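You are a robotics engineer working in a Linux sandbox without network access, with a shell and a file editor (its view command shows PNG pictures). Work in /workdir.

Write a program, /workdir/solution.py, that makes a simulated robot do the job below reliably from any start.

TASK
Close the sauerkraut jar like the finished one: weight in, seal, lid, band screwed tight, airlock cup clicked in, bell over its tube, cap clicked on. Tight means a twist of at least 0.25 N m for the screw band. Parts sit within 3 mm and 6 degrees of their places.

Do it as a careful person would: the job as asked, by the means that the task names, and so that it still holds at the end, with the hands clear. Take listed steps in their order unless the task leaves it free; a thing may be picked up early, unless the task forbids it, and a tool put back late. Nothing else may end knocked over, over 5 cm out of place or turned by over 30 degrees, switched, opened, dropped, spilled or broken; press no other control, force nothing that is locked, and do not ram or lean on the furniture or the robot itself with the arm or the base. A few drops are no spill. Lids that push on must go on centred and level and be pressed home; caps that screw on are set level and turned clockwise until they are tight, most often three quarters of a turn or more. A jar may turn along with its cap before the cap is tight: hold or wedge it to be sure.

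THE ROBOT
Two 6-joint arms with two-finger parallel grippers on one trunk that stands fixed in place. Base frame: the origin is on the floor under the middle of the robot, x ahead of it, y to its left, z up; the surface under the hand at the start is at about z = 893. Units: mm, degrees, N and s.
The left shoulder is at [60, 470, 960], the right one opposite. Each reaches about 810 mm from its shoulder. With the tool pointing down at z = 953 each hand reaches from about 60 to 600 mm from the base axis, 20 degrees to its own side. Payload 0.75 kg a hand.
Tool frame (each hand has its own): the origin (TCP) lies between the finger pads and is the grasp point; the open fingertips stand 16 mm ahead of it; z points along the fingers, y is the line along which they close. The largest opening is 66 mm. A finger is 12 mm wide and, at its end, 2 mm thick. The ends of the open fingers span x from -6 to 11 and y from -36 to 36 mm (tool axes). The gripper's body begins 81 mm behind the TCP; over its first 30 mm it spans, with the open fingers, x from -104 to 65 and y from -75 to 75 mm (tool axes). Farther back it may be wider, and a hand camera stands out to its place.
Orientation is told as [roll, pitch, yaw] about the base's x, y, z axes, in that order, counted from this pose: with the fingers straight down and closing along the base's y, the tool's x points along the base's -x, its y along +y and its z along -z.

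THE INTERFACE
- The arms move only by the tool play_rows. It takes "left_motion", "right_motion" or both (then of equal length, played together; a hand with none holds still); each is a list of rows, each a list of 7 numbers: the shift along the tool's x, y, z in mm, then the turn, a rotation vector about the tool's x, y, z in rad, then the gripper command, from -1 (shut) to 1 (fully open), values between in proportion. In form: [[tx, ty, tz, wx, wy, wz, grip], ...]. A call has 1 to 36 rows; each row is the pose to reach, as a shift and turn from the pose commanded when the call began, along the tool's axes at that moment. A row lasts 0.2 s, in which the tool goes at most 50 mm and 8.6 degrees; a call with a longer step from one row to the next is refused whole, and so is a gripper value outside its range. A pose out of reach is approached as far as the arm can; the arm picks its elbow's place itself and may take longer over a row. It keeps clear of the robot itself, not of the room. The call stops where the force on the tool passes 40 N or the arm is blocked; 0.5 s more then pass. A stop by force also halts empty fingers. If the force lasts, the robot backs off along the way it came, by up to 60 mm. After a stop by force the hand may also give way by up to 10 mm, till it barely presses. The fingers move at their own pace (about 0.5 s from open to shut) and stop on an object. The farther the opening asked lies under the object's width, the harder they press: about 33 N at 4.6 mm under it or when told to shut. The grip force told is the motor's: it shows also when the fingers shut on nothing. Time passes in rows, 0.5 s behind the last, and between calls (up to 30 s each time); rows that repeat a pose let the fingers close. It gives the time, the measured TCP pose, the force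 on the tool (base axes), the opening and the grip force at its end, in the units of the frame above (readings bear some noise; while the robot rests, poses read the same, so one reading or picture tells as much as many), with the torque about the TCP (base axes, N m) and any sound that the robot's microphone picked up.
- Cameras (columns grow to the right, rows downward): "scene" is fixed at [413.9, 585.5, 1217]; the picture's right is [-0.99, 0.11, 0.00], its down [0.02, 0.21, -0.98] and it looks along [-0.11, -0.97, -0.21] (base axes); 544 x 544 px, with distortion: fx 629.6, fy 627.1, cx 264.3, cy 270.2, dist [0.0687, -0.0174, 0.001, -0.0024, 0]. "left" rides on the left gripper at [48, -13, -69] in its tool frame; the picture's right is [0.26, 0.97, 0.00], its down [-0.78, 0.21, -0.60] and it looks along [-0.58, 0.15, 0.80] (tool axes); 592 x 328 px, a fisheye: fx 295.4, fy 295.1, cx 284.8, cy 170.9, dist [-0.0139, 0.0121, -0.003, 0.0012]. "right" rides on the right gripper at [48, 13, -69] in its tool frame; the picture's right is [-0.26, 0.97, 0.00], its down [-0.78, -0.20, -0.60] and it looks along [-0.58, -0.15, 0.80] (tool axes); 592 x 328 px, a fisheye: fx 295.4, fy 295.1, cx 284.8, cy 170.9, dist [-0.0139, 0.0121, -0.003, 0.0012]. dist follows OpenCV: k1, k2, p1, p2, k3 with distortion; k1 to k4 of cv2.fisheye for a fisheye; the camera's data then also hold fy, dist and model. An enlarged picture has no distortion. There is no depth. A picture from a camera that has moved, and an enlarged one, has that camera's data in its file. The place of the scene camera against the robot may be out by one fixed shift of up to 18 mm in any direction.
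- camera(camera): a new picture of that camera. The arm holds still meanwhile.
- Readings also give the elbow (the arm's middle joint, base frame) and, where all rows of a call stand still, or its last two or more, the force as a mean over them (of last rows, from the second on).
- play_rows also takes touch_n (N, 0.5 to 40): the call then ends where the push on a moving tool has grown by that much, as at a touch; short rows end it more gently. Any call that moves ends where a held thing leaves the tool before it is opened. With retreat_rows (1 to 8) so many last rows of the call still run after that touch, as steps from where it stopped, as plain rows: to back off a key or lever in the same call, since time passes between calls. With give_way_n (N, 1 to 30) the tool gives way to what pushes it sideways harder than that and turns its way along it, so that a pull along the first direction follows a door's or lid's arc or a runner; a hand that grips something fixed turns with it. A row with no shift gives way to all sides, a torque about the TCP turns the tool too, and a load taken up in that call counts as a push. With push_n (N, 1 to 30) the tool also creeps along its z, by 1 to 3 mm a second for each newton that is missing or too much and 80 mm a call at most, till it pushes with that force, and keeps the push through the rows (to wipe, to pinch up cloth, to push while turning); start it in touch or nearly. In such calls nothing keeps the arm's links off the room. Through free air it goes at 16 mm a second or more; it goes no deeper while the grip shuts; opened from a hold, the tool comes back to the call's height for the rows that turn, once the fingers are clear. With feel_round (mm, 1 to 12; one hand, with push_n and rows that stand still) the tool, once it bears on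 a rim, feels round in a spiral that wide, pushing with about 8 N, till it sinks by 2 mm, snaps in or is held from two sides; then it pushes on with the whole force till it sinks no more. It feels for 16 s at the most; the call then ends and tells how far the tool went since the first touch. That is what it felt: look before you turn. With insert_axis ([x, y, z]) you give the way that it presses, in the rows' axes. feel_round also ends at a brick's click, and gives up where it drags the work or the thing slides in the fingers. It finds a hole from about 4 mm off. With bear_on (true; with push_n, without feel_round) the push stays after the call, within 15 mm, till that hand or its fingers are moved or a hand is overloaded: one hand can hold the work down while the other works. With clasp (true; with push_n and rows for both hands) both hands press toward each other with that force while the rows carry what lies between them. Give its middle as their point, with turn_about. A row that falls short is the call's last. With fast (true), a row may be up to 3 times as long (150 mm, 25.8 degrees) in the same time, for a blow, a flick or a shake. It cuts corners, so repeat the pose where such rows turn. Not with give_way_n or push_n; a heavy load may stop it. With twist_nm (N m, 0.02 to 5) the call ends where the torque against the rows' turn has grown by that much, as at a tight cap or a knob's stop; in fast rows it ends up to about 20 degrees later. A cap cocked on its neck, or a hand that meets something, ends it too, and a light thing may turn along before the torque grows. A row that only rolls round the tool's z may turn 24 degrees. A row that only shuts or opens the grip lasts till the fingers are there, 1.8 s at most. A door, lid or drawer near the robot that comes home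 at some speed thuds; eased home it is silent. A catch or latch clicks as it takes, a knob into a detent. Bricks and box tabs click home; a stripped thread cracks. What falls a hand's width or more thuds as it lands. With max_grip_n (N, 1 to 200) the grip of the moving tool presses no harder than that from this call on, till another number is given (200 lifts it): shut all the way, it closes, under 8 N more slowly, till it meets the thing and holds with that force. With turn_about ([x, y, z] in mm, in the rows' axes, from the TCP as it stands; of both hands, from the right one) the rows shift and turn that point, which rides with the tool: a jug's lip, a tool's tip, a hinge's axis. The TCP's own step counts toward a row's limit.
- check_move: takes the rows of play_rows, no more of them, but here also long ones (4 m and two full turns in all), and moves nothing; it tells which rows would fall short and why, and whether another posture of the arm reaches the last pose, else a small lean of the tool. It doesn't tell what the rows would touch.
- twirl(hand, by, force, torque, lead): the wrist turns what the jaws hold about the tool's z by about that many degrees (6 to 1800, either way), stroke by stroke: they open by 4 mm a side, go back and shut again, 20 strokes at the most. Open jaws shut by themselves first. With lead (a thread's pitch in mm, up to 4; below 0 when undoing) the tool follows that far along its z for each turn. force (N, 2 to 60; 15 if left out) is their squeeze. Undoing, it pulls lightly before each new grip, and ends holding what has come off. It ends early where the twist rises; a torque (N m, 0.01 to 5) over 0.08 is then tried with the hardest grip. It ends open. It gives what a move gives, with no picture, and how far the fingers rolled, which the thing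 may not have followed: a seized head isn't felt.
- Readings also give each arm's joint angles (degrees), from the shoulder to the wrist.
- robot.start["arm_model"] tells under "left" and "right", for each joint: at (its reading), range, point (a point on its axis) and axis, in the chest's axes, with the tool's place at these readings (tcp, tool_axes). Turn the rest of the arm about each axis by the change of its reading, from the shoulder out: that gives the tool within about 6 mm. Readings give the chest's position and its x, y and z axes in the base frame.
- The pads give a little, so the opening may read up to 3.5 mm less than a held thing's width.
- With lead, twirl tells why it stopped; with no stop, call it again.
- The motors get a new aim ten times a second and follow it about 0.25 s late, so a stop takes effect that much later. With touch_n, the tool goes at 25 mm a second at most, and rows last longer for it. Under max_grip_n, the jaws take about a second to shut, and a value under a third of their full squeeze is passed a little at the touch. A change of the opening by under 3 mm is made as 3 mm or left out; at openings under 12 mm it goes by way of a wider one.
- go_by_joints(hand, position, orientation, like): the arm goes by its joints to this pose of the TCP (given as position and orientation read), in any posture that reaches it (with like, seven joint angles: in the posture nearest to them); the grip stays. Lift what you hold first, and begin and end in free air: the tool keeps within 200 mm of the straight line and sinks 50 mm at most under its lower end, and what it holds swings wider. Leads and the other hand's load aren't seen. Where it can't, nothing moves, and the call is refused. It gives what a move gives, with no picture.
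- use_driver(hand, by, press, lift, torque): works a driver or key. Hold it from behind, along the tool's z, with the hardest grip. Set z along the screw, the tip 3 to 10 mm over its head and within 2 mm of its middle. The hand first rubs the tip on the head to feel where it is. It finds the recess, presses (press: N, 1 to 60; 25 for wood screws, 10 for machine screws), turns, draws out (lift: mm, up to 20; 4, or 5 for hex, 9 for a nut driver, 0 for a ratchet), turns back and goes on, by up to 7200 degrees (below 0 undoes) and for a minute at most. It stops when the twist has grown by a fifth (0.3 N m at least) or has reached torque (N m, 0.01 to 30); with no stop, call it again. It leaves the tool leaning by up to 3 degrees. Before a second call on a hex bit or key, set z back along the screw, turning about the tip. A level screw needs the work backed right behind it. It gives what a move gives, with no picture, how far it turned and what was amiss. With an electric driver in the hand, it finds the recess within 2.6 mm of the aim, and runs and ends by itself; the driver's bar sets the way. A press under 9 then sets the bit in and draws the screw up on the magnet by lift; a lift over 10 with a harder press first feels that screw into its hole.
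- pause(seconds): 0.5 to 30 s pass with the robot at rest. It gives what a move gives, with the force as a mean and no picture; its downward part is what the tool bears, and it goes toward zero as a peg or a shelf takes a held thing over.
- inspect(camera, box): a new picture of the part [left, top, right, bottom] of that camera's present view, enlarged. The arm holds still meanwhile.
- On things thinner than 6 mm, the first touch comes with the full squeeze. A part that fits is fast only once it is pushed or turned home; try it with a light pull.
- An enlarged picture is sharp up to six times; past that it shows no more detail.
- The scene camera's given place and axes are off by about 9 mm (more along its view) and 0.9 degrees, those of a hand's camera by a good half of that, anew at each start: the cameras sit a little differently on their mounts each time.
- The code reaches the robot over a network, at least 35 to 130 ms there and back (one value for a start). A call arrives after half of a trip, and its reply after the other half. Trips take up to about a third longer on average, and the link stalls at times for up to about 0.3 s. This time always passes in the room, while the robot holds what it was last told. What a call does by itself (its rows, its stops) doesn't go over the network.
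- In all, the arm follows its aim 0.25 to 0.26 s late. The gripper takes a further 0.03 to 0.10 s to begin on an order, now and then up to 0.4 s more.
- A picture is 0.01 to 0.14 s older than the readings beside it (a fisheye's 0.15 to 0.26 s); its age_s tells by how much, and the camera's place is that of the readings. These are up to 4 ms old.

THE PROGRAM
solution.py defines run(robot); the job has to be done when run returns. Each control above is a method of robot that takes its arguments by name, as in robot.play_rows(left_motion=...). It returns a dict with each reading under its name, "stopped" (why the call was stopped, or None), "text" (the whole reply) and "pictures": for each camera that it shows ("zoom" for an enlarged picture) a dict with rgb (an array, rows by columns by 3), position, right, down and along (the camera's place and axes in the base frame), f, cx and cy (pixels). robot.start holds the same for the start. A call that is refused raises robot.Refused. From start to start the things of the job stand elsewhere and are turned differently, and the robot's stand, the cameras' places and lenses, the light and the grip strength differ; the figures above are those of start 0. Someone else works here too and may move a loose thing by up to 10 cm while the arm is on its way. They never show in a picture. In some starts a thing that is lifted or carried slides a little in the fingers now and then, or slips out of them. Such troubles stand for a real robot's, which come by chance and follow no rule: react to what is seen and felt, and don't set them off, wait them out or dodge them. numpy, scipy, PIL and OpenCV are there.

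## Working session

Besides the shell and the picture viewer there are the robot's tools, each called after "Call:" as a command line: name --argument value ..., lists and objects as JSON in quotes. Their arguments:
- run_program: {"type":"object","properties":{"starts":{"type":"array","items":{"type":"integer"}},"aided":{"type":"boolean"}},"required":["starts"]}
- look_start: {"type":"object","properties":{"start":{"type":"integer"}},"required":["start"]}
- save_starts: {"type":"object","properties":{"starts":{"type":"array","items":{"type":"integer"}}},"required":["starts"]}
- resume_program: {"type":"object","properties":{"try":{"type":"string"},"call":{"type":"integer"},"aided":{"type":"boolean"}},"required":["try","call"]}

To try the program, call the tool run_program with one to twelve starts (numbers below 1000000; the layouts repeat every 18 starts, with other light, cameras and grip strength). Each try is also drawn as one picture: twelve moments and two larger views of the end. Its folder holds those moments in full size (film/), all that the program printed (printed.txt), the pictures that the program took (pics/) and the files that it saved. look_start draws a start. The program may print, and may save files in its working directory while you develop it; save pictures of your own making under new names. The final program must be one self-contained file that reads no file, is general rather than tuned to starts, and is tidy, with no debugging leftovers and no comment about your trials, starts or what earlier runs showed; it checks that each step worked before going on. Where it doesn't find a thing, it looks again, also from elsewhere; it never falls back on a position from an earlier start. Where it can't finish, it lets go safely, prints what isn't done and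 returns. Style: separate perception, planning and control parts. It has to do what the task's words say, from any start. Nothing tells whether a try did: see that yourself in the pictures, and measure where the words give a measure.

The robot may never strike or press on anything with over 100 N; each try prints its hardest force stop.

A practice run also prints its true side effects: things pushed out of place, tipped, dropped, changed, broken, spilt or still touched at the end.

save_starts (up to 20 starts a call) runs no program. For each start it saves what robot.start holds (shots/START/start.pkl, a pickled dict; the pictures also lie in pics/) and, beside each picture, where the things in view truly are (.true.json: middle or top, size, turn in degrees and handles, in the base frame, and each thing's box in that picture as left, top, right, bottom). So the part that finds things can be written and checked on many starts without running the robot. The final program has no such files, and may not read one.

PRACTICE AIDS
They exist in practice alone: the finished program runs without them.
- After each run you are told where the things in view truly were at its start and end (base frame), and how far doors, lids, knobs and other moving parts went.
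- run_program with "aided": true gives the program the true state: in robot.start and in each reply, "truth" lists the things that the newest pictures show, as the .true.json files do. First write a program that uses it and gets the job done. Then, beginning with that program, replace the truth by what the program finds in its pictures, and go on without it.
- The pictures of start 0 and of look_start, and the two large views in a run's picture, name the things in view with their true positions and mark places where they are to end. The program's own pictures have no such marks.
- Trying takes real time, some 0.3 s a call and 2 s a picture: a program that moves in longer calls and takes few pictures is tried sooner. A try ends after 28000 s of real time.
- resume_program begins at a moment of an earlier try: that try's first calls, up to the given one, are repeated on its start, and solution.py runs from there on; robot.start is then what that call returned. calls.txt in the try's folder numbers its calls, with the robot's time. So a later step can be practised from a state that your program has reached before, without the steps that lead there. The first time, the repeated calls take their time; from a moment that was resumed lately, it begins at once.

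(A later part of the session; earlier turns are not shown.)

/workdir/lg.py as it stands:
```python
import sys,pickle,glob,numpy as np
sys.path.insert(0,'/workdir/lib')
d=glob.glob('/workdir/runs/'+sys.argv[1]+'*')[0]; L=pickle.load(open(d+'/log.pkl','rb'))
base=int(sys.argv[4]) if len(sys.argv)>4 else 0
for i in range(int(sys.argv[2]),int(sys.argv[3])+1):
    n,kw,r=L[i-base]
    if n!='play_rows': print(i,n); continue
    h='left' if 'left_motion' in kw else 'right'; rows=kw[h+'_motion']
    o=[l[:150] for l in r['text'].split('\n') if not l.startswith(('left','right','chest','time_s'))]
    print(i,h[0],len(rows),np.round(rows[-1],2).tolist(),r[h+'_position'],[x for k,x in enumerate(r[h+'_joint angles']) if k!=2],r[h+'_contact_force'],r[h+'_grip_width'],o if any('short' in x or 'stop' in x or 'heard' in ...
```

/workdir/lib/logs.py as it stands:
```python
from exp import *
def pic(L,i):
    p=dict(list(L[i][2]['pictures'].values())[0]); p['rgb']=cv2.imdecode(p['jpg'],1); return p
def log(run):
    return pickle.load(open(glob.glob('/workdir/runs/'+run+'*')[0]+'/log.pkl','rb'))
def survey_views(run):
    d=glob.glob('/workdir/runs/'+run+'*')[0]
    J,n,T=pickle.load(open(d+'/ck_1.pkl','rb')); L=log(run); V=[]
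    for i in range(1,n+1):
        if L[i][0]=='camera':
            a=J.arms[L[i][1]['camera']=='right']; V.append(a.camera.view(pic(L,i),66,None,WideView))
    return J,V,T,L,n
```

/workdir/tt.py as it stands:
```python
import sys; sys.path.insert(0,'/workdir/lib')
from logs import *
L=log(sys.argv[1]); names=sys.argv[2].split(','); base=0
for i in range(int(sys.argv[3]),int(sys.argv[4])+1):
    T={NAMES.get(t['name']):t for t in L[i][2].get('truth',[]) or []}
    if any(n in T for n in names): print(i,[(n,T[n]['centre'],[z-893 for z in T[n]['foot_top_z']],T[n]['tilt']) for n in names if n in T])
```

```bash
cd /workdir; python3 lg.py 044_start33 286 312 | cut -c1-200; python3 tt.py 044_start33 band,jar 288 316; grep turned runs/044_start33/out.txt | grep -v load | cut -c1-60
```

```text
286 l 4 [-0.09, 0.2, -0.07, -0.0, -0.0, 0.0, 1.0] [445.6, -144.7, 990.7] [47.8, 53.5, 43.5, 70.1, 42.7, 104.5] [-8.3, 8.5, 0.0] 66.0 
287 l 4 [0.11, -0.61, -0.15, 0.0, -0.0, 0.0, 1.0] [445.6, -144.0, 986.5] [47.8, 53.4, 44.2, 70.2, 42.5, 104.4] [-5.6, 6.5, -0.7] 66.0 
288 l 2 [0.0, 0.0, 0.0, 0.0, 0.0, 0.0, -1.0] [445.3, -144.1, 987.7] [47.8, 53.5, 43.7, 69.7, 42.8, 104.5] [-12.6, 12.5, -0.4] 52.2 
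289 r 29 [-283.9, 164.63, 111.71, -0.03, 0.01, -3.12, 1.0] [449.3, -148.3, 1057.3] [39.4, 34.6, 39.1, 0.3, 106.9, -158.0] [-1.0, -0.5, -0.2] 66.0 
290 inspect
291 r 4 [-1.47, 3.96, 0.95, 0.02, 0.02, 0.0, 1.0] [449.9, -151.5, 1048.4] [38.9, 32.5, 44.6, 0.9, 103.0, -158.3] [15.2, 12.4, 6.6] 66.0 
292 inspect
293 r 4 [0.11, 0.62, 0.49, -0.01, -0.0, -0.0, 1.0] [449.8, -152.6, 1053.6] [38.9, 32.5, 43.6, 0.7, 103.8, -158.7] [-6.9, -5.5, -4.9] 66.0 
294 r 4 [0.05, -0.08, 1.35, 0.0, -0.0, 0.0, 1.0] [450.0, -152.3, 1052.2] [38.9, 32.4, 43.9, 0.7, 103.5, -158.7] [2.7, 1.3, -0.1] 66.0 
295 r 4 [-0.23, -0.02, 0.17, -0.0, -0.0, -0.0, 1.0] [449.4, -152.9, 1053.9] [38.9, 32.4, 43.6, 0.7, 104.1, -158.4] [3.3, 2.9, 1.7] 66.0 
296 r 4 [0.17, 0.02, -0.01, -0.0, -0.0, 0.0, 1.0] [449.1, -153.0, 1058.7] [38.9, 32.6, 42.4, 0.7, 104.8, -158.4] [-7.5, -4.8, -2.9] 66.0 
297 r 4 [-0.13, -0.08, 0.0, -0.0, 0.0, 0.0, 1.0] [449.7, -152.7, 1054.8] [38.9, 32.6, 43.1, 0.7, 104.2, -158.4] [-1.6, -1.2, -1.8] 66.0 
298 r 8 [0.23, 0.32, 20.17, 0.01, 0.01, -0.0, 1.0] [451.9, -152.2, 1028.0] [38.7, 31.9, 49.5, 0.8, 98.9, -158.5] [15.4, 12.3, 5.4] 66.0 
299 r 4 [-0.65, -0.46, -1.55, -0.0, -0.01, -0.0, 1.0] [450.0, -152.9, 1031.9] [38.8, 31.9, 48.9, 0.8, 99.9, -158.4] [-2.2, -2.4, -3.2] 66.0 
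300 r 2 [0.0, 0.0, 0.0, 0.0, 0.0, 0.0, -1.0] [449.7, -151.8, 1032.9] [38.8, 31.9, 48.7, 1.1, 100.0, -158.4] [10.2, 8.4, 5.5] 61.2 
301 r 27 [0.0, 0.0, 1.56, -0.0, 0.0, 2.79, -1.0] [449.3, -152.4, 1031.7] [38.7, 31.8, 49.0, 1.2, 99.9, 0.8] [-3.2, -2.9, -0.2] 61.2 
302 r 27 [0.0, -0.0, 1.56, 0.0, -0.0, 2.79, -1.0] [450.5, -152.3, 1029.9] [38.7, 31.8, 49.4, 1.1, 99.3, 161.0] [11.8, 9.5, 7.2] 61.0 
303 r 2 [0.0, 0.0, 0.0, 0.0, 0.0, 0.0, 1.0] [450.4, -152.4, 1030.0] [38.7, 31.8, 49.4, 1.1, 99.3, 161.2] [3.2, 2.3, -0.7] 66.0 
304 r 16 [0.0, 0.0, 0.0, 0.0, 0.0, 0.71, 1.0] [450.0, -151.9, 1029.8] [38.8, 31.7, 49.5, 1.1, 99.2, -157.7] [9.4, 9.0, 4.5] 66.0 
305 r 2 [0.0, 0.0, 0.0, 0.0, 0.0, 0.0, -1.0] [450.0, -152.4, 1029.7] [38.8, 31.7, 49.6, 1.0, 99.3, -157.9] [-5.6, -5.1, -2.1] 61.0 
306 r 27 [0.0, 0.0, 1.56, -0.0, 0.0, 2.79, -1.0] [449.8, -152.8, 1028.2] [38.7, 31.8, 49.7, 1.0, 99.4, 1.4] [4.7, 2.6, -0.3] 61.0 
307 r 27 [-0.0, 0.0, 1.56, 0.0, -0.0, 2.79, -1.0] [447.5, -150.7, 1027.9] [39.1, 31.7, 49.9, 1.1, 99.3, 37.0] [-5.1, -3.6, 0.4] 60.1 ['stopped in row 8 (right hand): the torque grew by the amount aske
308 r 12 [0.0, -0.0, 0.23, -0.0, 0.0, 0.42, -1.0] [445.9, -147.7, 1027.8] [39.3, 31.8, 49.7, 1.4, 99.3, 58.9] [4.9, 4.0, 3.3] 59.4 
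309 r 18 [0.0, -0.0, 1.0, -0.0, 0.0, 1.8, -1.0] [437.9, -136.9, 1028.3] [40.6, 31.8, 49.6, 2.1, 99.1, 89.9] [-8.5, -4.9, 0.0] 51.5 ['stopped in row 7 (right hand): the torque grew by the amount asked;
310 r 2 [0.0, 0.0, 0.0, 0.0, 0.0, 0.0, 1.0] [441.9, -141.8, 1028.7] [40.1, 31.8, 49.6, 1.6, 99.1, 84.8] [-0.5, -1.0, 0.3] 65.9 
311 r 8 [-3.96, -1.89, -41.11, -0.01, -0.01, -0.08, 1.0] [442.8, -144.8, 1072.1] [40.1, 34.2, 36.9, 0.7, 108.7, 79.6] [-12.2, -10.0, -7.9] 66.0 
312 r 16 [6.81, -330.32, -89.94, -0.0, -0.01, -1.02, 1.0] [227.9, -398.9, 1159.2] [21.7, -30.5, 99.0, 1.3, 110.3, 3.1] [0.1, 1.4, 1.0] 66.0 
288 [('band', [450.0, -152.0, 1022.0], [119.0, 139.0], 0), ('jar', [450.0, -152.0, 956.0], [0.0, 125.0], 0)]
289 [('band', [451.0, -152.0, 1022.0], [119.0, 139.0], 0), ('jar', [451.0, -152.0, 956.0], [0.0, 125.0], 0)]
290 [('band', [451.0, -152.0, 1022.0], [119.0, 139.0], 0), ('jar', [451.0, -152.0, 956.0], [0.0, 125.0], 0)]
291 [('band', [451.0, -152.0, 1022.0], [119.0, 139.0], 0), ('jar', [451.0, -152.0, 956.0], [0.0, 125.0], 0)]
292 [('band', [451.0, -152.0, 1022.0], [119.0, 139.0], 0), ('jar', [451.0, -152.0, 956.0], [0.0, 125.0], 0)]
293 [('band', [451.0, -152.0, 1022.0], [119.0, 139.0], 0), ('jar', [451.0, -152.0, 956.0], [0.0, 125.0], 0)]
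294 [('band', [451.0, -152.0, 1022.0], [119.0, 139.0], 0), ('jar', [451.0, -152.0, 956.0], [0.0, 125.0], 0)]
295 [('band', [451.0, -152.0, 1022.0], [119.0, 139.0], 0), ('jar', [451.0, -152.0, 956.0], [0.0, 125.0], 0)]
296 [('band', [451.0, -152.0, 1022.0], [119.0, 139.0], 0), ('jar', [451.0, -152.0, 956.0], [0.0, 125.0], 0)]
297 [('band', [451.0, -152.0, 1022.0], [119.0, 139.0], 0), ('jar', [451.0, -152.0, 956.0], [0.0, 125.0], 0)]
298 [('band', [451.0, -152.0, 1022.0], [119.0, 139.0], 0), ('jar', [451.0, -152.0, 956.0], [0.0, 125.0], 0)]
299 [('band', [451.0, -152.0, 1022.0], [119.0, 139.0], 0), ('jar', [451.0, -152.0, 956.0], [0.0, 125.0], 0)]
300 [('band', [451.0, -152.0, 1023.0], [120.0, 140.0], 0), ('jar', [451.0, -153.0, 956.0], [0.0, 125.0], 0)]
301 [('band', [450.0, -154.0, 1022.0], [119.0, 138.0], 0), ('jar', [449.0, -154.0, 956.0], [0.0, 126.0], 0)]
302 [('band', [451.0, -152.0, 1020.0], [116.0, 137.0], 2), ('jar', [450.0, -153.0, 956.0], [0.0, 127.0], 1)]
303 [('band', [451.0, -153.0, 1020.0], [116.0, 137.0], 1), ('jar', [450.0, -154.0, 956.0], [0.0, 126.0], 1)]
304 [('band', [449.0, -154.0, 1019.0], [116.0, 136.0], 1), ('jar', [449.0, -155.0, 956.0], [0.0, 126.0], 1)]
305 [('band', [449.0, -154.0, 1019.0], [116.0, 136.0], 1), ('jar', [448.0, -155.0, 956.0], [0.0, 126.0], 1)]
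306 [('band', [453.0, -152.0, 1018.0], [115.0, 135.0], 1), ('jar', [452.0, -152.0, 956.0], [0.0, 126.0], 1)]
307 [('band', [454.0, -151.0, 1017.0], [114.0, 134.0], 0), ('jar', [454.0, -151.0, 956.0], [0.0, 125.0], 0)]
308 [('band', [454.0, -151.0, 1017.0], [114.0, 133.0], 0), ('jar', [454.0, -151.0, 956.0], [0.0, 125.0], 0)]
309 [('band', [453.0, -153.0, 1017.0], [114.0, 134.0], 1), ('jar', [452.0, -152.0, 956.0], [0.0, 126.0], 1)]
310 [('band', [454.0, -151.0, 1017.0], [114.0, 134.0], 1), ('jar', [454.0, -150.0, 956.0], [0.0, 126.0], 1)]
311 [('band', [454.0, -151.0, 1017.0], [114.0, 134.0], 1), ('jar', [454.0, -150.0, 956.0], [0.0, 126.0], 1)]
312 [('band', [454.0, -151.0, 1017.0], [114.0, 134.0], 1), ('jar', [454.0, -150.0, 956.0], [0.0, 126.0], 1)]
313 [('band', [454.0, -150.0, 1017.0], [114.0, 133.0], 0), ('jar', [454.0, -150.0, 955.0], [0.0, 125.0], 0)]
314 [('band', [454.0, -150.0, 1017.0], [114.0, 133.0], 0), ('jar', [454.0, -150.0, 955.0], [0.0, 125.0], 0)]
315 [('band', [454.0, -150.0, 1017.0], [114.0, 133.0], 0), ('jar', [454.0, -150.0, 955.0], [0.0, 125.0], 0)]
316 [('band', [454.0, -150.0, 1017.0], [114.0, 133.0], 0), ('jar', [454.0, -150.0, 955.0], [0.0, 125.0], 0)]
[301] turned 159.26 159.26 None 61.2 [0.14, -0.19, 0.03] [ 4
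[302] turned 319.39 160.13 None 61.0 [-0.03, 0.19, 0.07] [ 4
[306] turned 478.77 159.37 None 61.0 [-0.06, -0.04, 0.02] [ 
[307] turned 514.3 35.53 stopped in row 8 (right hand): the 
[308] turned 536.21 21.92 None 59.4 [0.0, 0.06, 0.13] [ 448.
[309] turned 567.18 30.97 stopped in row 7 (right hand): the
[344] turned 639.92 72.74 stopped in row 14 (right hand): th
[345] turned 640.03 0.11 stopped in row 5 (right hand): the 
```

```bash
cd /workdir; python3 lg.py 044_start78 213 272 | cut -c1-170; python3 tt.py 044_start78 band 216 272 | awk 'NR==1||$0!~prev{print} {prev=substr($0,index($0,"[("))}' | cut -c1-80 | uniq -f1
```

```text
213 l 26 [-497.03, -252.17, 220.23, 0.19, -1.0, 0.33, 1.0] [630.0, 27.8, 928.0] [38.0, 48.7, 55.8, -2.6, 19.2, 0.9] [-9.2, 6.4, 0.4] 66.0 
214 inspect
215 l 6 [-11.31, -5.97, 23.7, 0.01, -0.01, -0.01, 1.0] [648.3, 7.5, 924.1] [38.4, 56.8, 41.1, -1.9, 25.0, 1.4] [-9.3, 7.8, 0.3] 66.0 
216 inspect
217 l 2 [0.0, 0.0, 0.0, 0.0, 0.0, 0.0, 1.0] [648.3, 7.4, 924.1] [38.4, 56.9, 41.1, -1.9, 25.0, 1.4] [-10.3, 7.9, -0.3] 66.0 
218 l 4 [-2.1, -0.75, -1.55, 0.01, 0.01, 0.0, 1.0] [646.9, 5.9, 926.5] [38.4, 56.9, 40.3, -0.5, 26.3, 0.1] [-14.5, 11.4, 0.6] 66.0 
219 l 8 [-2.44, -0.04, 21.47, -0.01, -0.01, 0.0, 1.0] [663.1, -6.2, 918.4] [38.6, 68.5, 19.3, -2.1, 35.1, 1.3] [-10.0, 8.3, 0.7] 66.0 
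220 l 4 [-0.77, 1.16, -1.08, -0.0, 0.01, -0.0, 1.0] [663.9, -4.8, 918.1] [38.6, 68.4, 19.4, -3.0, 35.3, 2.1] [0.4, -0.4, 1.4] 66.0 
221 l 4 [1.23, -0.85, 0.44, 0.0, 0.0, -0.0, 1.0] [663.8, -5.2, 918.6] [38.6, 70.5, 14.8, -2.6, 38.2, 2.1] [-5.9, 4.2, 1.2] 66.0 
222 l 4 [10.63, -0.34, 6.54, -0.0, 0.02, -0.0, 1.0] [662.2, -5.2, 906.2] [38.6, 70.8, 16.0, -2.1, 37.7, 1.4] [-8.2, 5.2, 1.4] 66.0 
223 l 4 [-0.53, 0.55, -0.75, -0.0, 0.0, 0.0, 1.0] [663.3, -3.7, 906.5] [38.6, 70.9, 15.8, -2.9, 37.8, 2.1] [0.6, -0.3, 3.2] 66.0 
224 l 4 [0.03, -0.44, -0.01, 0.0, -0.0, -0.0, 1.0] [662.7, -3.4, 906.9] [38.5, 70.5, 16.2, -2.3, 38.0, 1.5] [-7.4, 6.6, 1.6] 66.0 
225 l 2 [0.0, 0.0, 0.0, 0.0, 0.0, 0.0, -1.0] [662.8, -3.4, 906.9] [38.5, 70.6, 16.2, -2.3, 38.0, 1.6] [-0.9, 2.0, 3.0] 60.5 
226 l 2 [0.0, 0.0, 0.0, 0.0, 0.0, 0.0, 1.0] [662.7, -3.5, 906.7] [38.5, 70.6, 16.2, -2.3, 38.0, 1.6] [-1.8, 0.4, 1.7] 66.0 
227 l 10 [16.85, 0.31, -48.19, 0.01, 0.01, 0.0, 1.0] [623.0, 25.2, 906.7] [38.6, 49.8, 56.7, -3.1, 19.2, 2.4] [9.3, -8.8, -1.9] 66.0 
228 l 2 [0.0, 0.0, 0.0, 0.0, 0.0, 0.0, 1.0] [623.0, 25.2, 906.8] [38.6, 49.8, 56.7, -3.1, 19.2, 2.4] [8.3, -7.0, -3.0] 66.0 
229 l 2 [0.0, 0.0, 0.0, 0.0, 0.0, 0.0, 1.0] [623.1, 25.2, 907.7] [38.6, 49.7, 56.7, -3.1, 19.2, 2.4] [7.0, -5.4, -1.9] 66.0 
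230 l 4 [-21.85, -2.32, -10.41, 0.01, -0.08, 0.0, 1.0] [624.5, 21.2, 928.8] [38.6, 48.0, 58.4, -1.6, 14.9, 1.1] [10.1, -8.1, -3.1] 66.0 
231 inspect
232 l 6 [-6.61, 2.91, 26.27, -0.01, -0.0, 0.0, 1.0] [646.7, 7.6, 936.4] [38.5, 54.4, 45.0, -2.1, 20.9, 1.2] [-2.2, 0.9, 1.3] 66.0 
233 inspect
234 l 2 [0.0, 0.0, 0.0, 0.0, 0.0, 0.0, 1.0] [646.7, 7.6, 936.3] [38.5, 54.4, 45.0, -2.1, 20.9, 1.2] [-1.3, 1.8, 0.5] 66.0 
235 l 4 [5.11, -1.06, 4.47, 0.0, -0.01, 0.0, 1.0] [647.7, 7.1, 927.2] [38.5, 55.3, 44.9, -2.5, 20.2, 1.5] [-13.8, 11.8, -0.1] 66.0 
236 l 4 [-1.2, -0.01, -0.51, 0.0, -0.01, -0.0, 1.0] [648.3, 6.5, 928.8] [38.5, 55.3, 44.9, -2.5, 19.7, 1.7] [-3.9, 2.5, 0.9] 66.0 
237 l 4 [-0.4, -0.05, 0.01, -0.0, -0.0, -0.0, 1.0] [648.2, 6.6, 927.7] [38.5, 55.3, 45.2, -2.6, 19.4, 1.9] [-8.2, 6.2, -0.3] 66.0 
238 l 4 [1.89, 0.05, -0.1, 0.0, 0.01, -0.0, 1.0] [646.4, 5.8, 925.9] [38.5, 55.3, 45.2, -1.1, 19.9, 0.3] [-2.2, 3.0, 0.1] 66.0 
239 l 4 [-0.87, -0.06, 0.09, -0.0, -0.0, 0.0, 1.0] [647.5, 4.6, 928.1] [38.5, 55.3, 45.2, -1.7, 19.1, 0.9] [-5.3, 4.0, -0.4] 66.0 
240 l 8 [-2.09, 1.74, 22.4, -0.0, 0.02, -0.0, 1.0] [665.8, -4.9, 915.5] [38.3, 65.8, 26.3, -2.1, 28.6, 1.3] [5.9, -2.8, 0.2] 66.0 
241 l 4 [-3.92, -1.68, -2.87, 0.01, 0.01, -0.0, 1.0] [664.2, -5.5, 924.8] [38.4, 66.1, 23.5, -1.1, 31.7, 0.6] [-10.2, 7.5, -0.2] 66.0 
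242 l 4 [2.82, 0.35, 1.51, -0.0, 0.0, 0.0, 1.0] [664.3, -5.3, 918.6] [38.4, 66.0, 25.0, -1.3, 30.3, 0.7] [-7.7, 6.1, 0.2] 66.0 
243 l 4 [-0.66, -0.28, 0.09, 0.0, -0.0, 0.0, 1.0] [665.1, -6.0, 924.3] [38.4, 66.4, 23.3, -1.3, 31.3, 0.6] [-14.8, 12.3, 0.1] 66.0 
244 l 4 [0.47, 0.26, -0.22, -0.0, 0.01, 0.0, 1.0] [664.6, -5.0, 922.6] [38.4, 66.4, 23.3, -1.6, 31.9, 0.8] [-13.3, 11.6, -0.5] 66.0 
245 l 4 [-0.25, 0.04, 0.12, -0.0, -0.0, -0.0, 1.0] [665.1, -5.3, 923.1] [38.4, 66.9, 22.3, -1.6, 32.4, 0.8] [-13.9, 11.6, 0.4] 66.0 
246 l 2 [0.0, 0.0, 0.0, 0.0, 0.0, 0.0, -1.0] [663.2, -8.0, 920.6] [38.6, 66.7, 23.2, -1.5, 31.5, 0.8] [-2.9, 2.5, 0.5] 9.5 
247 l 2 [0.0, 0.0, 0.0, 0.0, 0.0, 0.0, 1.0] [663.2, -7.8, 918.1] [38.6, 66.6, 23.9, -1.5, 30.9, 0.8] [10.1, -7.5, 0.6] 66.0 
248 l 10 [7.37, -4.34, -48.97, 0.01, -0.0, 0.0, 1.0] [623.5, 18.0, 927.8] [38.9, 48.4, 57.3, -2.1, 16.3, 1.6] [10.3, -9.3, -2.9] 66.0 
249 l 2 [0.0, 0.0, 0.0, 0.0, 0.0, 0.0, 1.0] [623.4, 18.0, 928.0] [38.9, 48.4, 57.3, -2.0, 16.3, 1.6] [10.0, -8.9, -2.5] 66.0 
250 l 2 [0.0, 0.0, 0.0, 0.0, 0.0, 0.0, 1.0] [623.3, 18.4, 928.5] [38.9, 48.3, 57.4, -2.0, 16.2, 1.6] [9.1, -7.9, -2.7] 66.0 
251 l 4 [-4.91, 6.33, -2.29, -0.01, -0.02, -0.0, 1.0] [629.0, 23.7, 933.5] [38.3, 48.0, 57.7, -2.4, 15.1, 1.7] [8.3, -7.6, -1.4] 66.0 
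252 inspect
253 inspect
254 l 2 [0.0, 0.0, 0.0, 0.0, 0.0, 0.0, 1.0] [628.8, 23.4, 934.6] [38.3, 47.8, 57.8, -2.4, 15.1, 1.7] [7.5, -5.7, -2.0] 66.0 
255 l 5 [3.27, 21.33, -13.15, -0.03, 0.14, -0.02, 1.0] [631.7, 49.8, 933.6] [36.6, 47.2, 54.4, -2.4, 27.5, 1.9] [8.2, -5.9, -2.2] 66.0 
256 inspect
257 l 6 [-5.51, -2.6, 25.97, 0.0, -0.0, -0.0, 1.0] [649.1, 32.4, 938.3] [37.0, 54.1, 40.9, -2.7, 33.2, 2.2] [-11.7, 8.6, -1.4] 66.0 
258 inspect
259 l 2 [0.0, 0.0, 0.0, 0.0, 0.0, 0.0, 1.0] [649.2, 32.3, 938.4] [37.0, 54.2, 40.8, -2.7, 33.2, 2.2] [-13.9, 9.8, -0.5] 66.0 
260 l 4 [6.78, 1.98, 3.76, -0.01, -0.01, 0.0, 1.0] [649.1, 32.7, 929.5] [37.0, 54.1, 42.8, -2.9, 30.9, 2.3] [-3.0, 1.9, 0.7] 66.0 
261 l 4 [1.58, 0.09, 0.86, 0.0, -0.0, -0.0, 1.0] [649.4, 33.1, 926.6] [37.0, 54.1, 43.5, -3.2, 30.1, 3.0] [-1.6, 1.6, -1.3] 66.0 
262 l 4 [0.54, 0.54, -0.0, -0.0, 0.01, 0.0, 1.0] [649.2, 35.1, 925.0] [37.0, 54.1, 43.4, -3.8, 30.7, 3.0] [-8.9, 7.1, -1.4] 66.0 
263 l 4 [-0.54, -0.33, -0.05, 0.0, -0.0, -0.0, 1.0] [649.2, 34.2, 927.0] [37.0, 54.1, 43.1, -3.5, 30.8, 3.0] [-3.7, 3.0, -1.1] 66.0 
264 l 4 [0.57, -0.02, 0.29, 0.0, -0.0, 0.0, 1.0] [649.5, 34.4, 926.0] [37.0, 54.1, 43.4, -3.8, 30.5, 3.2] [-4.5, 3.2, -1.6] 66.0 
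265 l 8 [-3.04, 0.86, 22.25, 0.0, 0.02, -0.0, 1.0] [666.2, 23.6, 919.3] [36.8, 65.1, 22.6, -2.3, 41.1, 1.7] [-14.7, 9.9, 0.0] 66.0 
266 l 4 [1.39, -0.68, 0.24, 0.0, 0.01, 0.0, 1.0] [665.9, 23.1, 918.4] [36.8, 65.0, 23.0, -1.9, 40.6, 1.1] [-5.1, 3.7, 0.6] 66.0 
267 l 4 [-2.44, 0.14, -0.94, 0.0, -0.01, 0.0, 1.0] [665.1, 22.7, 911.7] [36.8, 64.9, 24.4, -1.7, 39.6, 1.1] [-10.4, 7.6, -1.9] 66.0 
268 l 4 [-2.94, 0.13, -1.59, -0.0, -0.01, -0.0, 1.0] [667.0, 23.4, 916.4] [36.8, 65.0, 23.5, -2.5, 39.9, 1.8] [-9.9, 8.3, -1.1] 66.0 
269 l 4 [1.67, -0.4, 0.43, 0.0, 0.01, -0.0, 1.0] [665.1, 22.1, 915.7] [36.8, 65.0, 23.6, -1.6, 40.2, 1.1] [-6.1, 5.1, -1.1] 66.0 
270 l 4 [0.99, 0.51, -0.03, -0.0, 0.0, 0.0, 1.0] [665.8, 23.9, 911.3] [36.8, 64.8, 24.7, -2.3, 39.5, 1.8] [12.9, -9.5, -0.7] 66.0 
271 l 2 [0.0, 0.0, 0.0, 0.0, 0.0, 0.0, -1.0] [665.9, 24.1, 910.9] [36.8, 64.8, 24.7, -2.8, 39.4, 2.0] [5.8, -5.1, -0.4] 61.2 
272 l 7 [-2.61, 0.59, -22.91, -0.0, -0.01, 0.0, -1.0] [652.9, 34.3, 921.2] [36.8, 56.2, 39.6, -3.5, 33.4, 2.6] [19.0, -12.9, -0.3] 61.2 
216 [('band', [671.0, -5.0, 902.0], [0.0, 19.0], 0)]
225 [('band', [672.0, -4.0, 903.0], [0.0, 19.0], 0)]
226 [('band', [672.0, -4.0, 902.0], [0.0, 19.0], 0)]
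246 [('band', [687.0, 15.0, 903.0], [0.0, 19.0], 0)]
247 [('band', [687.0, 15.0, 902.0], [0.0, 19.0], 0)]
248 [('band', [672.0, 25.0, 902.0], [0.0, 19.0], 0)]
271 [('band', [673.0, 26.0, 903.0], [0.0, 19.0], 0)]
272 [('band', [660.0, 36.0, 913.0], [10.0, 29.0], 0)]
```

```bash
cd /workdir; rm -rf src_ctx8; cp -r src src_ctx8; cat ed.py; cat t_plan.py; cat lib/exp.py; sed -n 1,313p src/a_geometry.py | grep -n "def \|^class \|^import\|^from"
```

```text
def sub(p,a,b):
    p='/workdir/src/'+p; s=open(p).read(); assert s.count(a)==1,(s.count(a),a); open(p,'w').write(s.replace(a,b))
def between(p,a,b,new):
    p='/workdir/src/'+p; s=open(p).read(); assert s.count(a)==1,(s.count(a),a); i=s.index(a); j=s.index(b,i+1) if b else len(s); open(p,'w').write(s[:i]+new+s[j:])
import sys,time; sys.path.insert(0,'lib')
from truth import *
def d(c,g,b):
    p=g.pose(b); return '%s%.0f/l%.0f%s'%(g.arm.hand[0].upper(),c,angle_between(p.R[:,2],-UP),'' if p.R[2,0]<.01 else 'f')
for s in map(int,sys.argv[1:]):
    J=true_job(s); sp=J.space; out=[]; t=time.time()
    for n in SEATS:
        b=J.bodies[n]; G=plan_grasps(sp,J.arms,n,True); o=n+':'+(d(*G[0],b) if G else '-')
        if not G or G[0][0]>32:
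            Q=plan_stagings(sp,J.arms,n); o+='[%s]'%(d(*Q[0][:2],b)+' w%.0f'%Q[0][1].hold.width if Q else 'NONE')
        out.append(o); J.scene.add_to_jar(n,RESTS[n])
        if n=='band':
            P=plan_screwing(sp,J.arms)
            if P: c,tu,ho,there,(a,a2,h)=P[0]; out.append('SCREW:%s%.0f mv%.0f l%.0f h%.0f'%(tu.hand[0].upper(),c,np.linalg.norm(there.base-J.bodies['jar'].base),angle_between(a[:,2],-UP),h)); J.bodies['jar']=there
            else: out.append('SCREW:NONE')
        if n=='cup': P=plan_pressing(sp,J.arms); out.append('press l%.0f'%angle_between(P[0][2][:,2],-UP) if P else 'press NONE')
    print(s,*out,'%.0fs'%(time.time()-t),flush=True)
import prog
from truth import *
from rec import Rec
import os,traceback,time
def overlay(view,b,others=(),label=''):
    im=view.rgb[...,::-1].copy(); o=Outline(view,b,others)
    if len(o.points):
        off,tr=find_edges(view,o,3)
        for p,bd,f,t in zip(o.pixels,o.border,off,tr):
            c=((0,255,0) if bd else (255,255,0)) if abs(f)<1.5 and t>0.2 else (255,0,255)
            cv2.circle(im,(int(p[0]*16),int(p[1]*16)),24,c,-1,cv2.LINE_AA,4)
    cv2.putText(im,label,(4,30),0,1,(0,0,0),5);cv2.putText(im,label,(4,30),0,1,(255,255,255),2); return im
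def hook(R):
    def trace(*a):
        if a[0]=='nudge': print(len(R.log)-1+R.base,*np.round(a[1:],3),file=open('nudges.txt','a'))
        elif a[0]!='caught': R.p(*a)
        elif not isinstance(a[1],Trouble): R.p(traceback.format_exc())
    prog.trace=trace; os.makedirs('ov',exist_ok=True)
    def show(view,b,others,label):
        n=len(R.log)-1+R.base
        cv2.imwrite('ov/%03d_%s.jpg'%(n,label.replace(' ','_')),overlay(view,b,others,'%d %s %.2f'%(n,label,b.support)),[1,80])
    prog.show=show
def truths(R,J,final=False):
    R.p('TIME',J.arms[0].reply['time_s'],J.arms[1].reply['time_s'],'wall',time.time()-R.t0,'cpu',time.process_time(),'table',J.scene.table)
    if 'sauerkraut jar' not in R.truth: return
    for m,t in R.truth.items():
        n=NAMES.get(m)
        if n in J.bodies and (R.first or n=='jar'):
            b=J.bodies[n]; R.p('  ERR',n,(b.point(t['size'][2]/2)-t['centre']),b.axis,'tilt',t['tilt'])
    R.first=False
    tr(R,*(list(J.scene.fitted)[-1:] if not final else J.scene.fitted))
def checkpoint(R,J,tag):
    J.link.robot=None
    pickle.dump((J,len(R.log)-1+R.base,R.truth),open(f'ck_{tag}.pkl','wb'))
    J.link.robot=R
    R.p('CHECKPOINT',tag,len(R.log)-1+R.base)
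def restore(robot,path):
    R=Rec(robot); J,R.base,R.truth=pickle.load(open('/workdir/runs/'+path,'rb')); hook(R); R.first=False
    J.link.robot=R
    for a in J.arms:
        old=a.pose; a.send([a.command]); g=old.gap(a.pose); R.p('restore gap',a.hand,g)
        if g[0]>4 or g[1]>2: a.command=a.kinematics.pose(a.angles-a.camera.offsets+a.slack.lead(np.zeros(6)))
    return R,J
def tr(R,*names):
    inv={v:k for k,v in NAMES.items()}; j=R.truth['sauerkraut jar']
    for n in names:
        t=R.truth.get(inv[n])
        if t: R.p('  TRUE',n,np.array(t['centre'][:2])-(j['centre'][:2] if n!='jar' else 0.),'z',np.array(t['foot_top_z'])-893,'tilt',t['tilt'],'yaw',t['yaw'])
def odd(r): return [l for l in r['text'].split('\n') if not l.startswith(('left','right','chest','time_s'))]
def main(robot,ck=None,first=0,last=99):
    if ck: R,J=restore(robot,ck)
    else: R=Rec(robot); hook(R); J=Job(R)
    prog.print=lambda *a:R.p('PRINT',*a)
    try:
        undone=[]
        for k,step in list(enumerate(J.steps()))[first:last]:
            if not J.persist(*step): undone=[t for t,*_ in J.steps()[k:]]; break
            checkpoint(R,J,k+1); truths(R,J)
        J.clear_away(); R.p('UNDONE',undone); print('undone',undone); truths(R,J,True)
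    except Exception:
        R.p(traceback.format_exc()); print(traceback.format_exc()[-600:])
    R.save()
1:import collections
2:import contextlib
3:import functools
4:import itertools
6:import cv2
7:import numpy as np
8:from scipy import ndimage
9:from scipy.linalg import block_diag
10:from scipy.spatial import ConvexHull
11:from scipy.spatial.transform import Rotation
19:def unit(v):
24:def turn(rotvec):
28:def turn_of(matrix):
32:def spin(axis, degrees):
36:def angle_between(a, b):
40:def shortest_turn(a, b):
45:def across(axis):
51:def level(heading):
56:def heading_of(v):
60:def tool_axes(heading, lean, roll=0.0):
65:class Pose:
68:    def __init__(self, p=(0, 0, 0), R=np.eye(3)):
71:    def __matmul__(self, other):
74:    def inverse(self):
77:    def apply(self, points):
80:    def local(self, points):
83:    def shifted(self, shift):
86:    def turned(self, R, about):
89:    def toward(self, other, share):
92:    def gap(self, other):
98:def read_pose(reply, hand):
103:def camera_pose(picture):
108:class Kinematics:
111:    def __init__(self, start, hand):
130:    def chain(self, angles):
140:    def pose(self, angles):
143:    def rates(self, angles, point):
148:    def solve(self, pose):
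164:    def ease(self, pose):
170:class Shape:
173:    def __init__(self, corners, colours, clear=False):
181:    def raised(self, height):
184:    def hits(self, origins, directions):
206:    def edges(self, eye, step):
233:    def distance(self, points):
244:def revolve(corner, phi):
248:class Body:
251:    def __init__(self, shapes, base, axis=UP):
256:    def frame(self):
259:    def point(self, height):
262:    def middle(self):
265:    def pivot(self):
269:    def placed(self, pivot, axis):
272:    def turned(self, R):
275:    def opaque(self):
278:    def tilt(self):
281:    def upper_part(self):
284:    def lies(self):
287:    def carried(self, pose):
291:    def hull(self, count=12):
296:    def distance(self, points):
300:    def depth(self, origins, directions, clear=False):
306:    def colours_seen(self, eye, directions):
```

```bash
cd /workdir; sed -n 1,30p src/a_geometry.py; sed -n '/^class Kinematics/,$p' src/a_geometry.py
```

```text
import collections
import contextlib
import functools
import itertools

import cv2
import numpy as np
from scipy import ndimage
from scipy.linalg import block_diag
from scipy.spatial import ConvexHull
from scipy.spatial.transform import Rotation

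UP = np.array([0.0, 0.0, 1.0])
TOOL_DOWN = np.diag([-1.0, 1.0, -1.0])


# ================================================================ geometry

def unit(v):
    v = np.asarray(v, float)
    return v / np.maximum(np.linalg.norm(v, axis=-1, keepdims=True), 1e-12)


def turn(rotvec):
    return cv2.Rodrigues(np.asarray(rotvec, float))[0]


def turn_of(matrix):
    return Rotation.from_matrix(matrix).as_rotvec()

class Kinematics:
    """One arm: waist, shoulder, elbow and a three-joint wrist."""

    def __init__(self, start, hand):
        model = start["arm_model"][hand]
        chest = Pose(start["chest position"], np.array(start["chest axes"]).T)
        self.joints = [i for i, (low, high) in enumerate(model["range"]) if high > low]
        self.range = np.array(model["range"])[self.joints]
        self.points = chest.apply(np.array(model["point"])[self.joints])
        self.axes = unit(np.array(model["axis"])[self.joints] @ chest.R.T)
        self.tool = read_pose(start, hand)
        self.points, self.axes, self.tool = self.chain(-np.array(model["at"])[self.joints])
        self.shoulder = self.points[1]
        self.wrist = self.tool.local(self.points[4])
        self.ahead = unit(np.cross(self.axes[1], UP))
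        self.aside = np.cross(self.axes[0], self.ahead)
        upper, fore = self.points[2] - self.points[1], self.points[4] - self.points[2]
        self.lengths = np.linalg.norm(upper), np.linalg.norm(fore)
        self.slopes = np.arctan2(upper[2], upper @ self.ahead), np.arctan2(fore[2], fore @ self.ahead)
        self.wrist_axes = np.array([np.cross(self.axes[4], self.axes[3]), self.axes[4], self.axes[3]])
        self.span = sum(self.lengths)

    def chain(self, angles):
        """The joints' points and axes and the tool's pose at these angles."""
        frame, points, axes = Pose(), [], []
        for point, axis, angle in zip(self.points, self.axes, angles):
            points.append(frame.apply(point))
            axes.append(frame.R @ axis)
            R = spin(axis, angle)
            frame = frame @ Pose(point - R @ point, R)
        return np.array(points), np.array(axes), frame @ self.tool

    def pose(self, angles):
        return self.chain(angles)[2]

    def rates(self, angles, point):
        """Shift (mm) of a point of the tool and turn (degrees) of the tool per degree of each joint."""
        points, axes, tool = self.chain(angles)
        return np.r_[np.radians(np.cross(axes, tool.apply(point) - points)).T, axes.T]

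    def solve(self, pose):
        """Joint angles (elbow up, wrist bent down) for a pose, and the reach to spare (mm)."""
        to_wrist = pose.apply(self.wrist) - self.shoulder
        l1, l2 = self.lengths
        distance = np.linalg.norm(to_wrist)
        d = min(max(distance, 100), self.span - 1e-3)
        waist = np.arctan2(self.aside @ to_wrist, self.ahead @ to_wrist)
        rise = np.arcsin(to_wrist[2] / distance)
        shoulder = self.slopes[0] - rise - np.arccos((l1 * l1 + d * d - l2 * l2) / (2 * l1 * d))
        elbow = self.slopes[1] - rise + np.arccos((l2 * l2 + d * d - l1 * l1) / (2 * l2 * d)) - shoulder
        rest = (turn(self.axes[0] * waist) @ turn(self.axes[1] * (shoulder + elbow))).T @ pose.R @ self.tool.R.T
        m = self.wrist_axes @ rest @ self.wrist_axes.T
        wrist = [np.arctan2(m[1, 2], m[0, 2]), np.arccos(min(max(m[2, 2], -1), 1)),
                 np.arctan2(m[2, 1], -m[2, 0]) * np.sign(self.axes[5] @ self.axes[3])]
        return np.degrees([waist, shoulder, elbow, *wrist]), self.span - distance

    def ease(self, pose):
        """How far (mm or degrees) a pose is from the arm's limits; below zero it is out of reach."""
        angles, spare = self.solve(pose)
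        return min(spare - 2.5, angles[4] - 12, np.min(angles - self.range[:, 0]) - 4, np.min(self.range[:, 1] - angles) - 4)


class Shape:
    """A body of revolution, given by its section: (radius, height) corners, anticlockwise."""

    def __init__(self, corners, colours, clear=False):
        self.corners = np.array(corners, float)
        self.colours = [colours] * len(corners) if isinstance(colours, str) else list(colours)
        self.clear = clear
        self.ends = np.roll(self.corners, -1, axis=0)
        run = self.ends - self.corners
        self.normals = unit(np.c_[run[:, 1], -run[:, 0]])

    def raised(self, height):
        return Shape(self.corners + (0, height), self.colours, self.clear)

    def hits(self, origins, directions):
        """For rays in the body's frame: the distance to the surface (inf if missed) and the face met."""
        o, d = np.broadcast_arrays(origins, directions)
        a, b = self.normals.T
        c = np.sum(self.normals * self.corners, axis=1)
        e, g = c - b * o[:, 2:], -b * d[:, 2:]
        qa = a * a * np.sum(d[:, :2] ** 2, 1, keepdims=True) - g * g
        qb = a * a * np.sum(o[:, :2] * d[:, :2], 1, keepdims=True) - e * g
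        qc = a * a * np.sum(o[:, :2] ** 2, 1, keepdims=True) - e * e
        square = np.where(np.abs(a) < 1e-9, 0.0, qb * qb - qa * qc)
        root = np.sqrt(np.maximum(square, 0))
        qa = np.where(np.abs(qa) < 1e-12, 1e-12, qa)
        low, high = np.minimum(self.corners, self.ends) - 1e-3, np.maximum(self.corners, self.ends) + 1e-3
        best = np.full(qa.shape, np.inf)
        for t in ((-qb - root) / qa, (-qb + root) / qa):
            r = np.hypot(o[:, :1] + t * d[:, :1], o[:, 1:2] + t * d[:, 1:2])
            z = o[:, 2:] + t * d[:, 2:]
            met = ((square >= 0) & (t > 0) & (r >= low[:, 0]) & (r <= high[:, 0]) & (z >= low[:, 1])
                   & (z <= high[:, 1]) & (np.abs(a * r + b * z - c) < 1e-2))
            best = np.where(met, np.minimum(best, t), best)
        return best.min(1), best.argmin(1)

    def edges(self, eye, step):
        """Points on the rims and flanks that face an eye: place, tangent, outward way, face, is-contour."""
        found = []
        for i, (corner, end, normal) in enumerate(zip(self.corners, self.ends, self.normals)):
            before = self.normals[i - 1]
            if corner[0] > 0 and before @ normal < 0.97:
                phi = np.linspace(0, 2 * np.pi, max(12, int(2 * np.pi * corner[0] / step)), endpoint=False)
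                points = revolve(corner, phi)
                facing = [np.sum(revolve(n, phi) * (eye - points), 1) > 0 for n in (before, normal)]
                convex = before[0] * normal[1] - before[1] * normal[0] > 0
                contour = (facing[0] != facing[1]) & convex
                seen = (facing[0] | facing[1] if convex else facing[0] & facing[1]) | self.clear
                seen &= contour | (before @ normal < 0.82)
                face = np.where(facing[1], i, (i - 1) % len(self.corners))
                parts = (points, revolve((1, 0), phi + np.pi / 2), revolve(unit(before + normal), phi), face, contour)
                found.append([part[seen] for part in parts])
            length = np.linalg.norm(end - corner)
            if corner[0] + end[0] > 0 and (normal[0] > 0.1 or self.clear and normal[0] < -0.1) and length > step:
                cosine = (corner[0] - normal[1] * (eye[2] - corner[1]) / normal[0]) / np.hypot(*eye[:2])
                count = int(length / step)
                section = corner + ((np.arange(count) + 0.5) / count)[:, None] * (end - corner)
                for side in (-1, 1) if abs(cosine) < 1 else ():
                    phi = np.full(count, np.arctan2(eye[1], eye[0]) + side * np.arccos(cosine))
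                    found.append([revolve(section.T, phi), revolve(unit(end - corner), phi), revolve(normal, phi),
                                  np.full(count, i), np.full(count, normal[0] > 0)])
        return [np.concatenate(part) for part in zip(*found)]

    def distance(self, points):
        """Distance of points (body frame) from the solid; zero inside."""
        flat = np.c_[np.hypot(points[:, 0], points[:, 1]), points[:, 2]][:, None]
        run = self.ends - self.corners
        share = np.clip(np.sum((flat - self.corners) * run, 2) / np.sum(run * run, 1), 0, 1)
        gap = np.linalg.norm(flat - self.corners - share[..., None] * run, axis=2).min(1)
        spans = (self.corners[:, 1] > flat[..., 1]) != (self.ends[:, 1] > flat[..., 1])
        crossing = self.corners[:, 0] + (flat[..., 1] - self.corners[:, 1]) * run[:, 0] / (run[:, 1] + 1e-12)
        return np.where(np.sum(spans & (crossing > flat[..., 0]), 1) % 2 == 1, -gap, gap)


def revolve(corner, phi):
    return np.stack(np.broadcast_arrays(corner[0] * np.cos(phi), corner[0] * np.sin(phi), corner[1]), -1)


class Body:
    """Shapes on a common axis; base is the middle of the foot."""

    def __init__(self, shapes, base, axis=UP):
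        self.shapes, self.base, self.axis = shapes, np.array(base, float), unit(axis)
        corners = np.concatenate([shape.corners for shape in shapes])
        self.radius, self.height, self.low = *corners.max(0), corners[:, 1].min()

    def frame(self):
        return Pose(self.base, np.array([*across(self.axis), self.axis]).T)

    def point(self, height):
        return self.base + height * self.axis

    def middle(self):
        return self.point((self.low + self.height) / 2)

    def pivot(self):
        """The point of the axis, near the top, that pictures tell best."""
        return self.point(max(0.75 * self.height, self.height - 16))

    def placed(self, pivot, axis):
        return Body(self.shapes, pivot - (self.pivot() - self.base) @ self.axis * unit(axis), axis)

    def turned(self, R):
        return self.carried(Pose().turned(R, self.middle()))

    def opaque(self):
        return Body([Shape(shape.corners, shape.colours) for shape in self.shapes], self.base, self.axis)

    def tilt(self):
        return angle_between(self.axis, UP)

    def upper_part(self):
        return Body(self.shapes[-3:], self.base, self.axis)

    def lies(self):
        return abs(self.axis[2]) < 0.7

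    def carried(self, pose):
        """The same body after the frame it is given in is placed at pose."""
        return Body(self.shapes, pose.apply(self.base), pose.R @ self.axis)

    def hull(self, count=12):
        """Points round the body's rims."""
        phi = np.linspace(0, 2 * np.pi, count, endpoint=False)
        return self.frame().apply(np.concatenate([revolve(c, phi) for s in self.shapes for c in s.corners]))

    def distance(self, points):
        local = self.frame().local(points)
        return np.min([shape.distance(local) for shape in self.shapes], axis=0)

    def depth(self, origins, directions, clear=False):
        """How far rays go before an opaque part of the body stops them, or with clear, any part."""
        frame = self.frame()
        o, d = frame.local(origins), directions @ frame.R
        return np.min([np.full(len(d), np.inf)] + [s.hits(o, d)[0] for s in self.shapes if clear or not s.clear], axis=0)

    def colours_seen(self, eye, directions):
        """The colour that each ray meets; an opaque part shows through a clear one."""
        frame, colours, depths = self.frame(), [np.full(len(directions), "")], [np.full(len(directions), 1e9)]
        for shape in self.shapes:
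            depth, face = shape.hits(frame.local(eye)[None], directions @ frame.R)
            colours.append(np.array(shape.colours)[face])
            depths.append(depth + 1e3 * shape.clear)
        return np.choose(np.argmin(depths, axis=0), colours)
```

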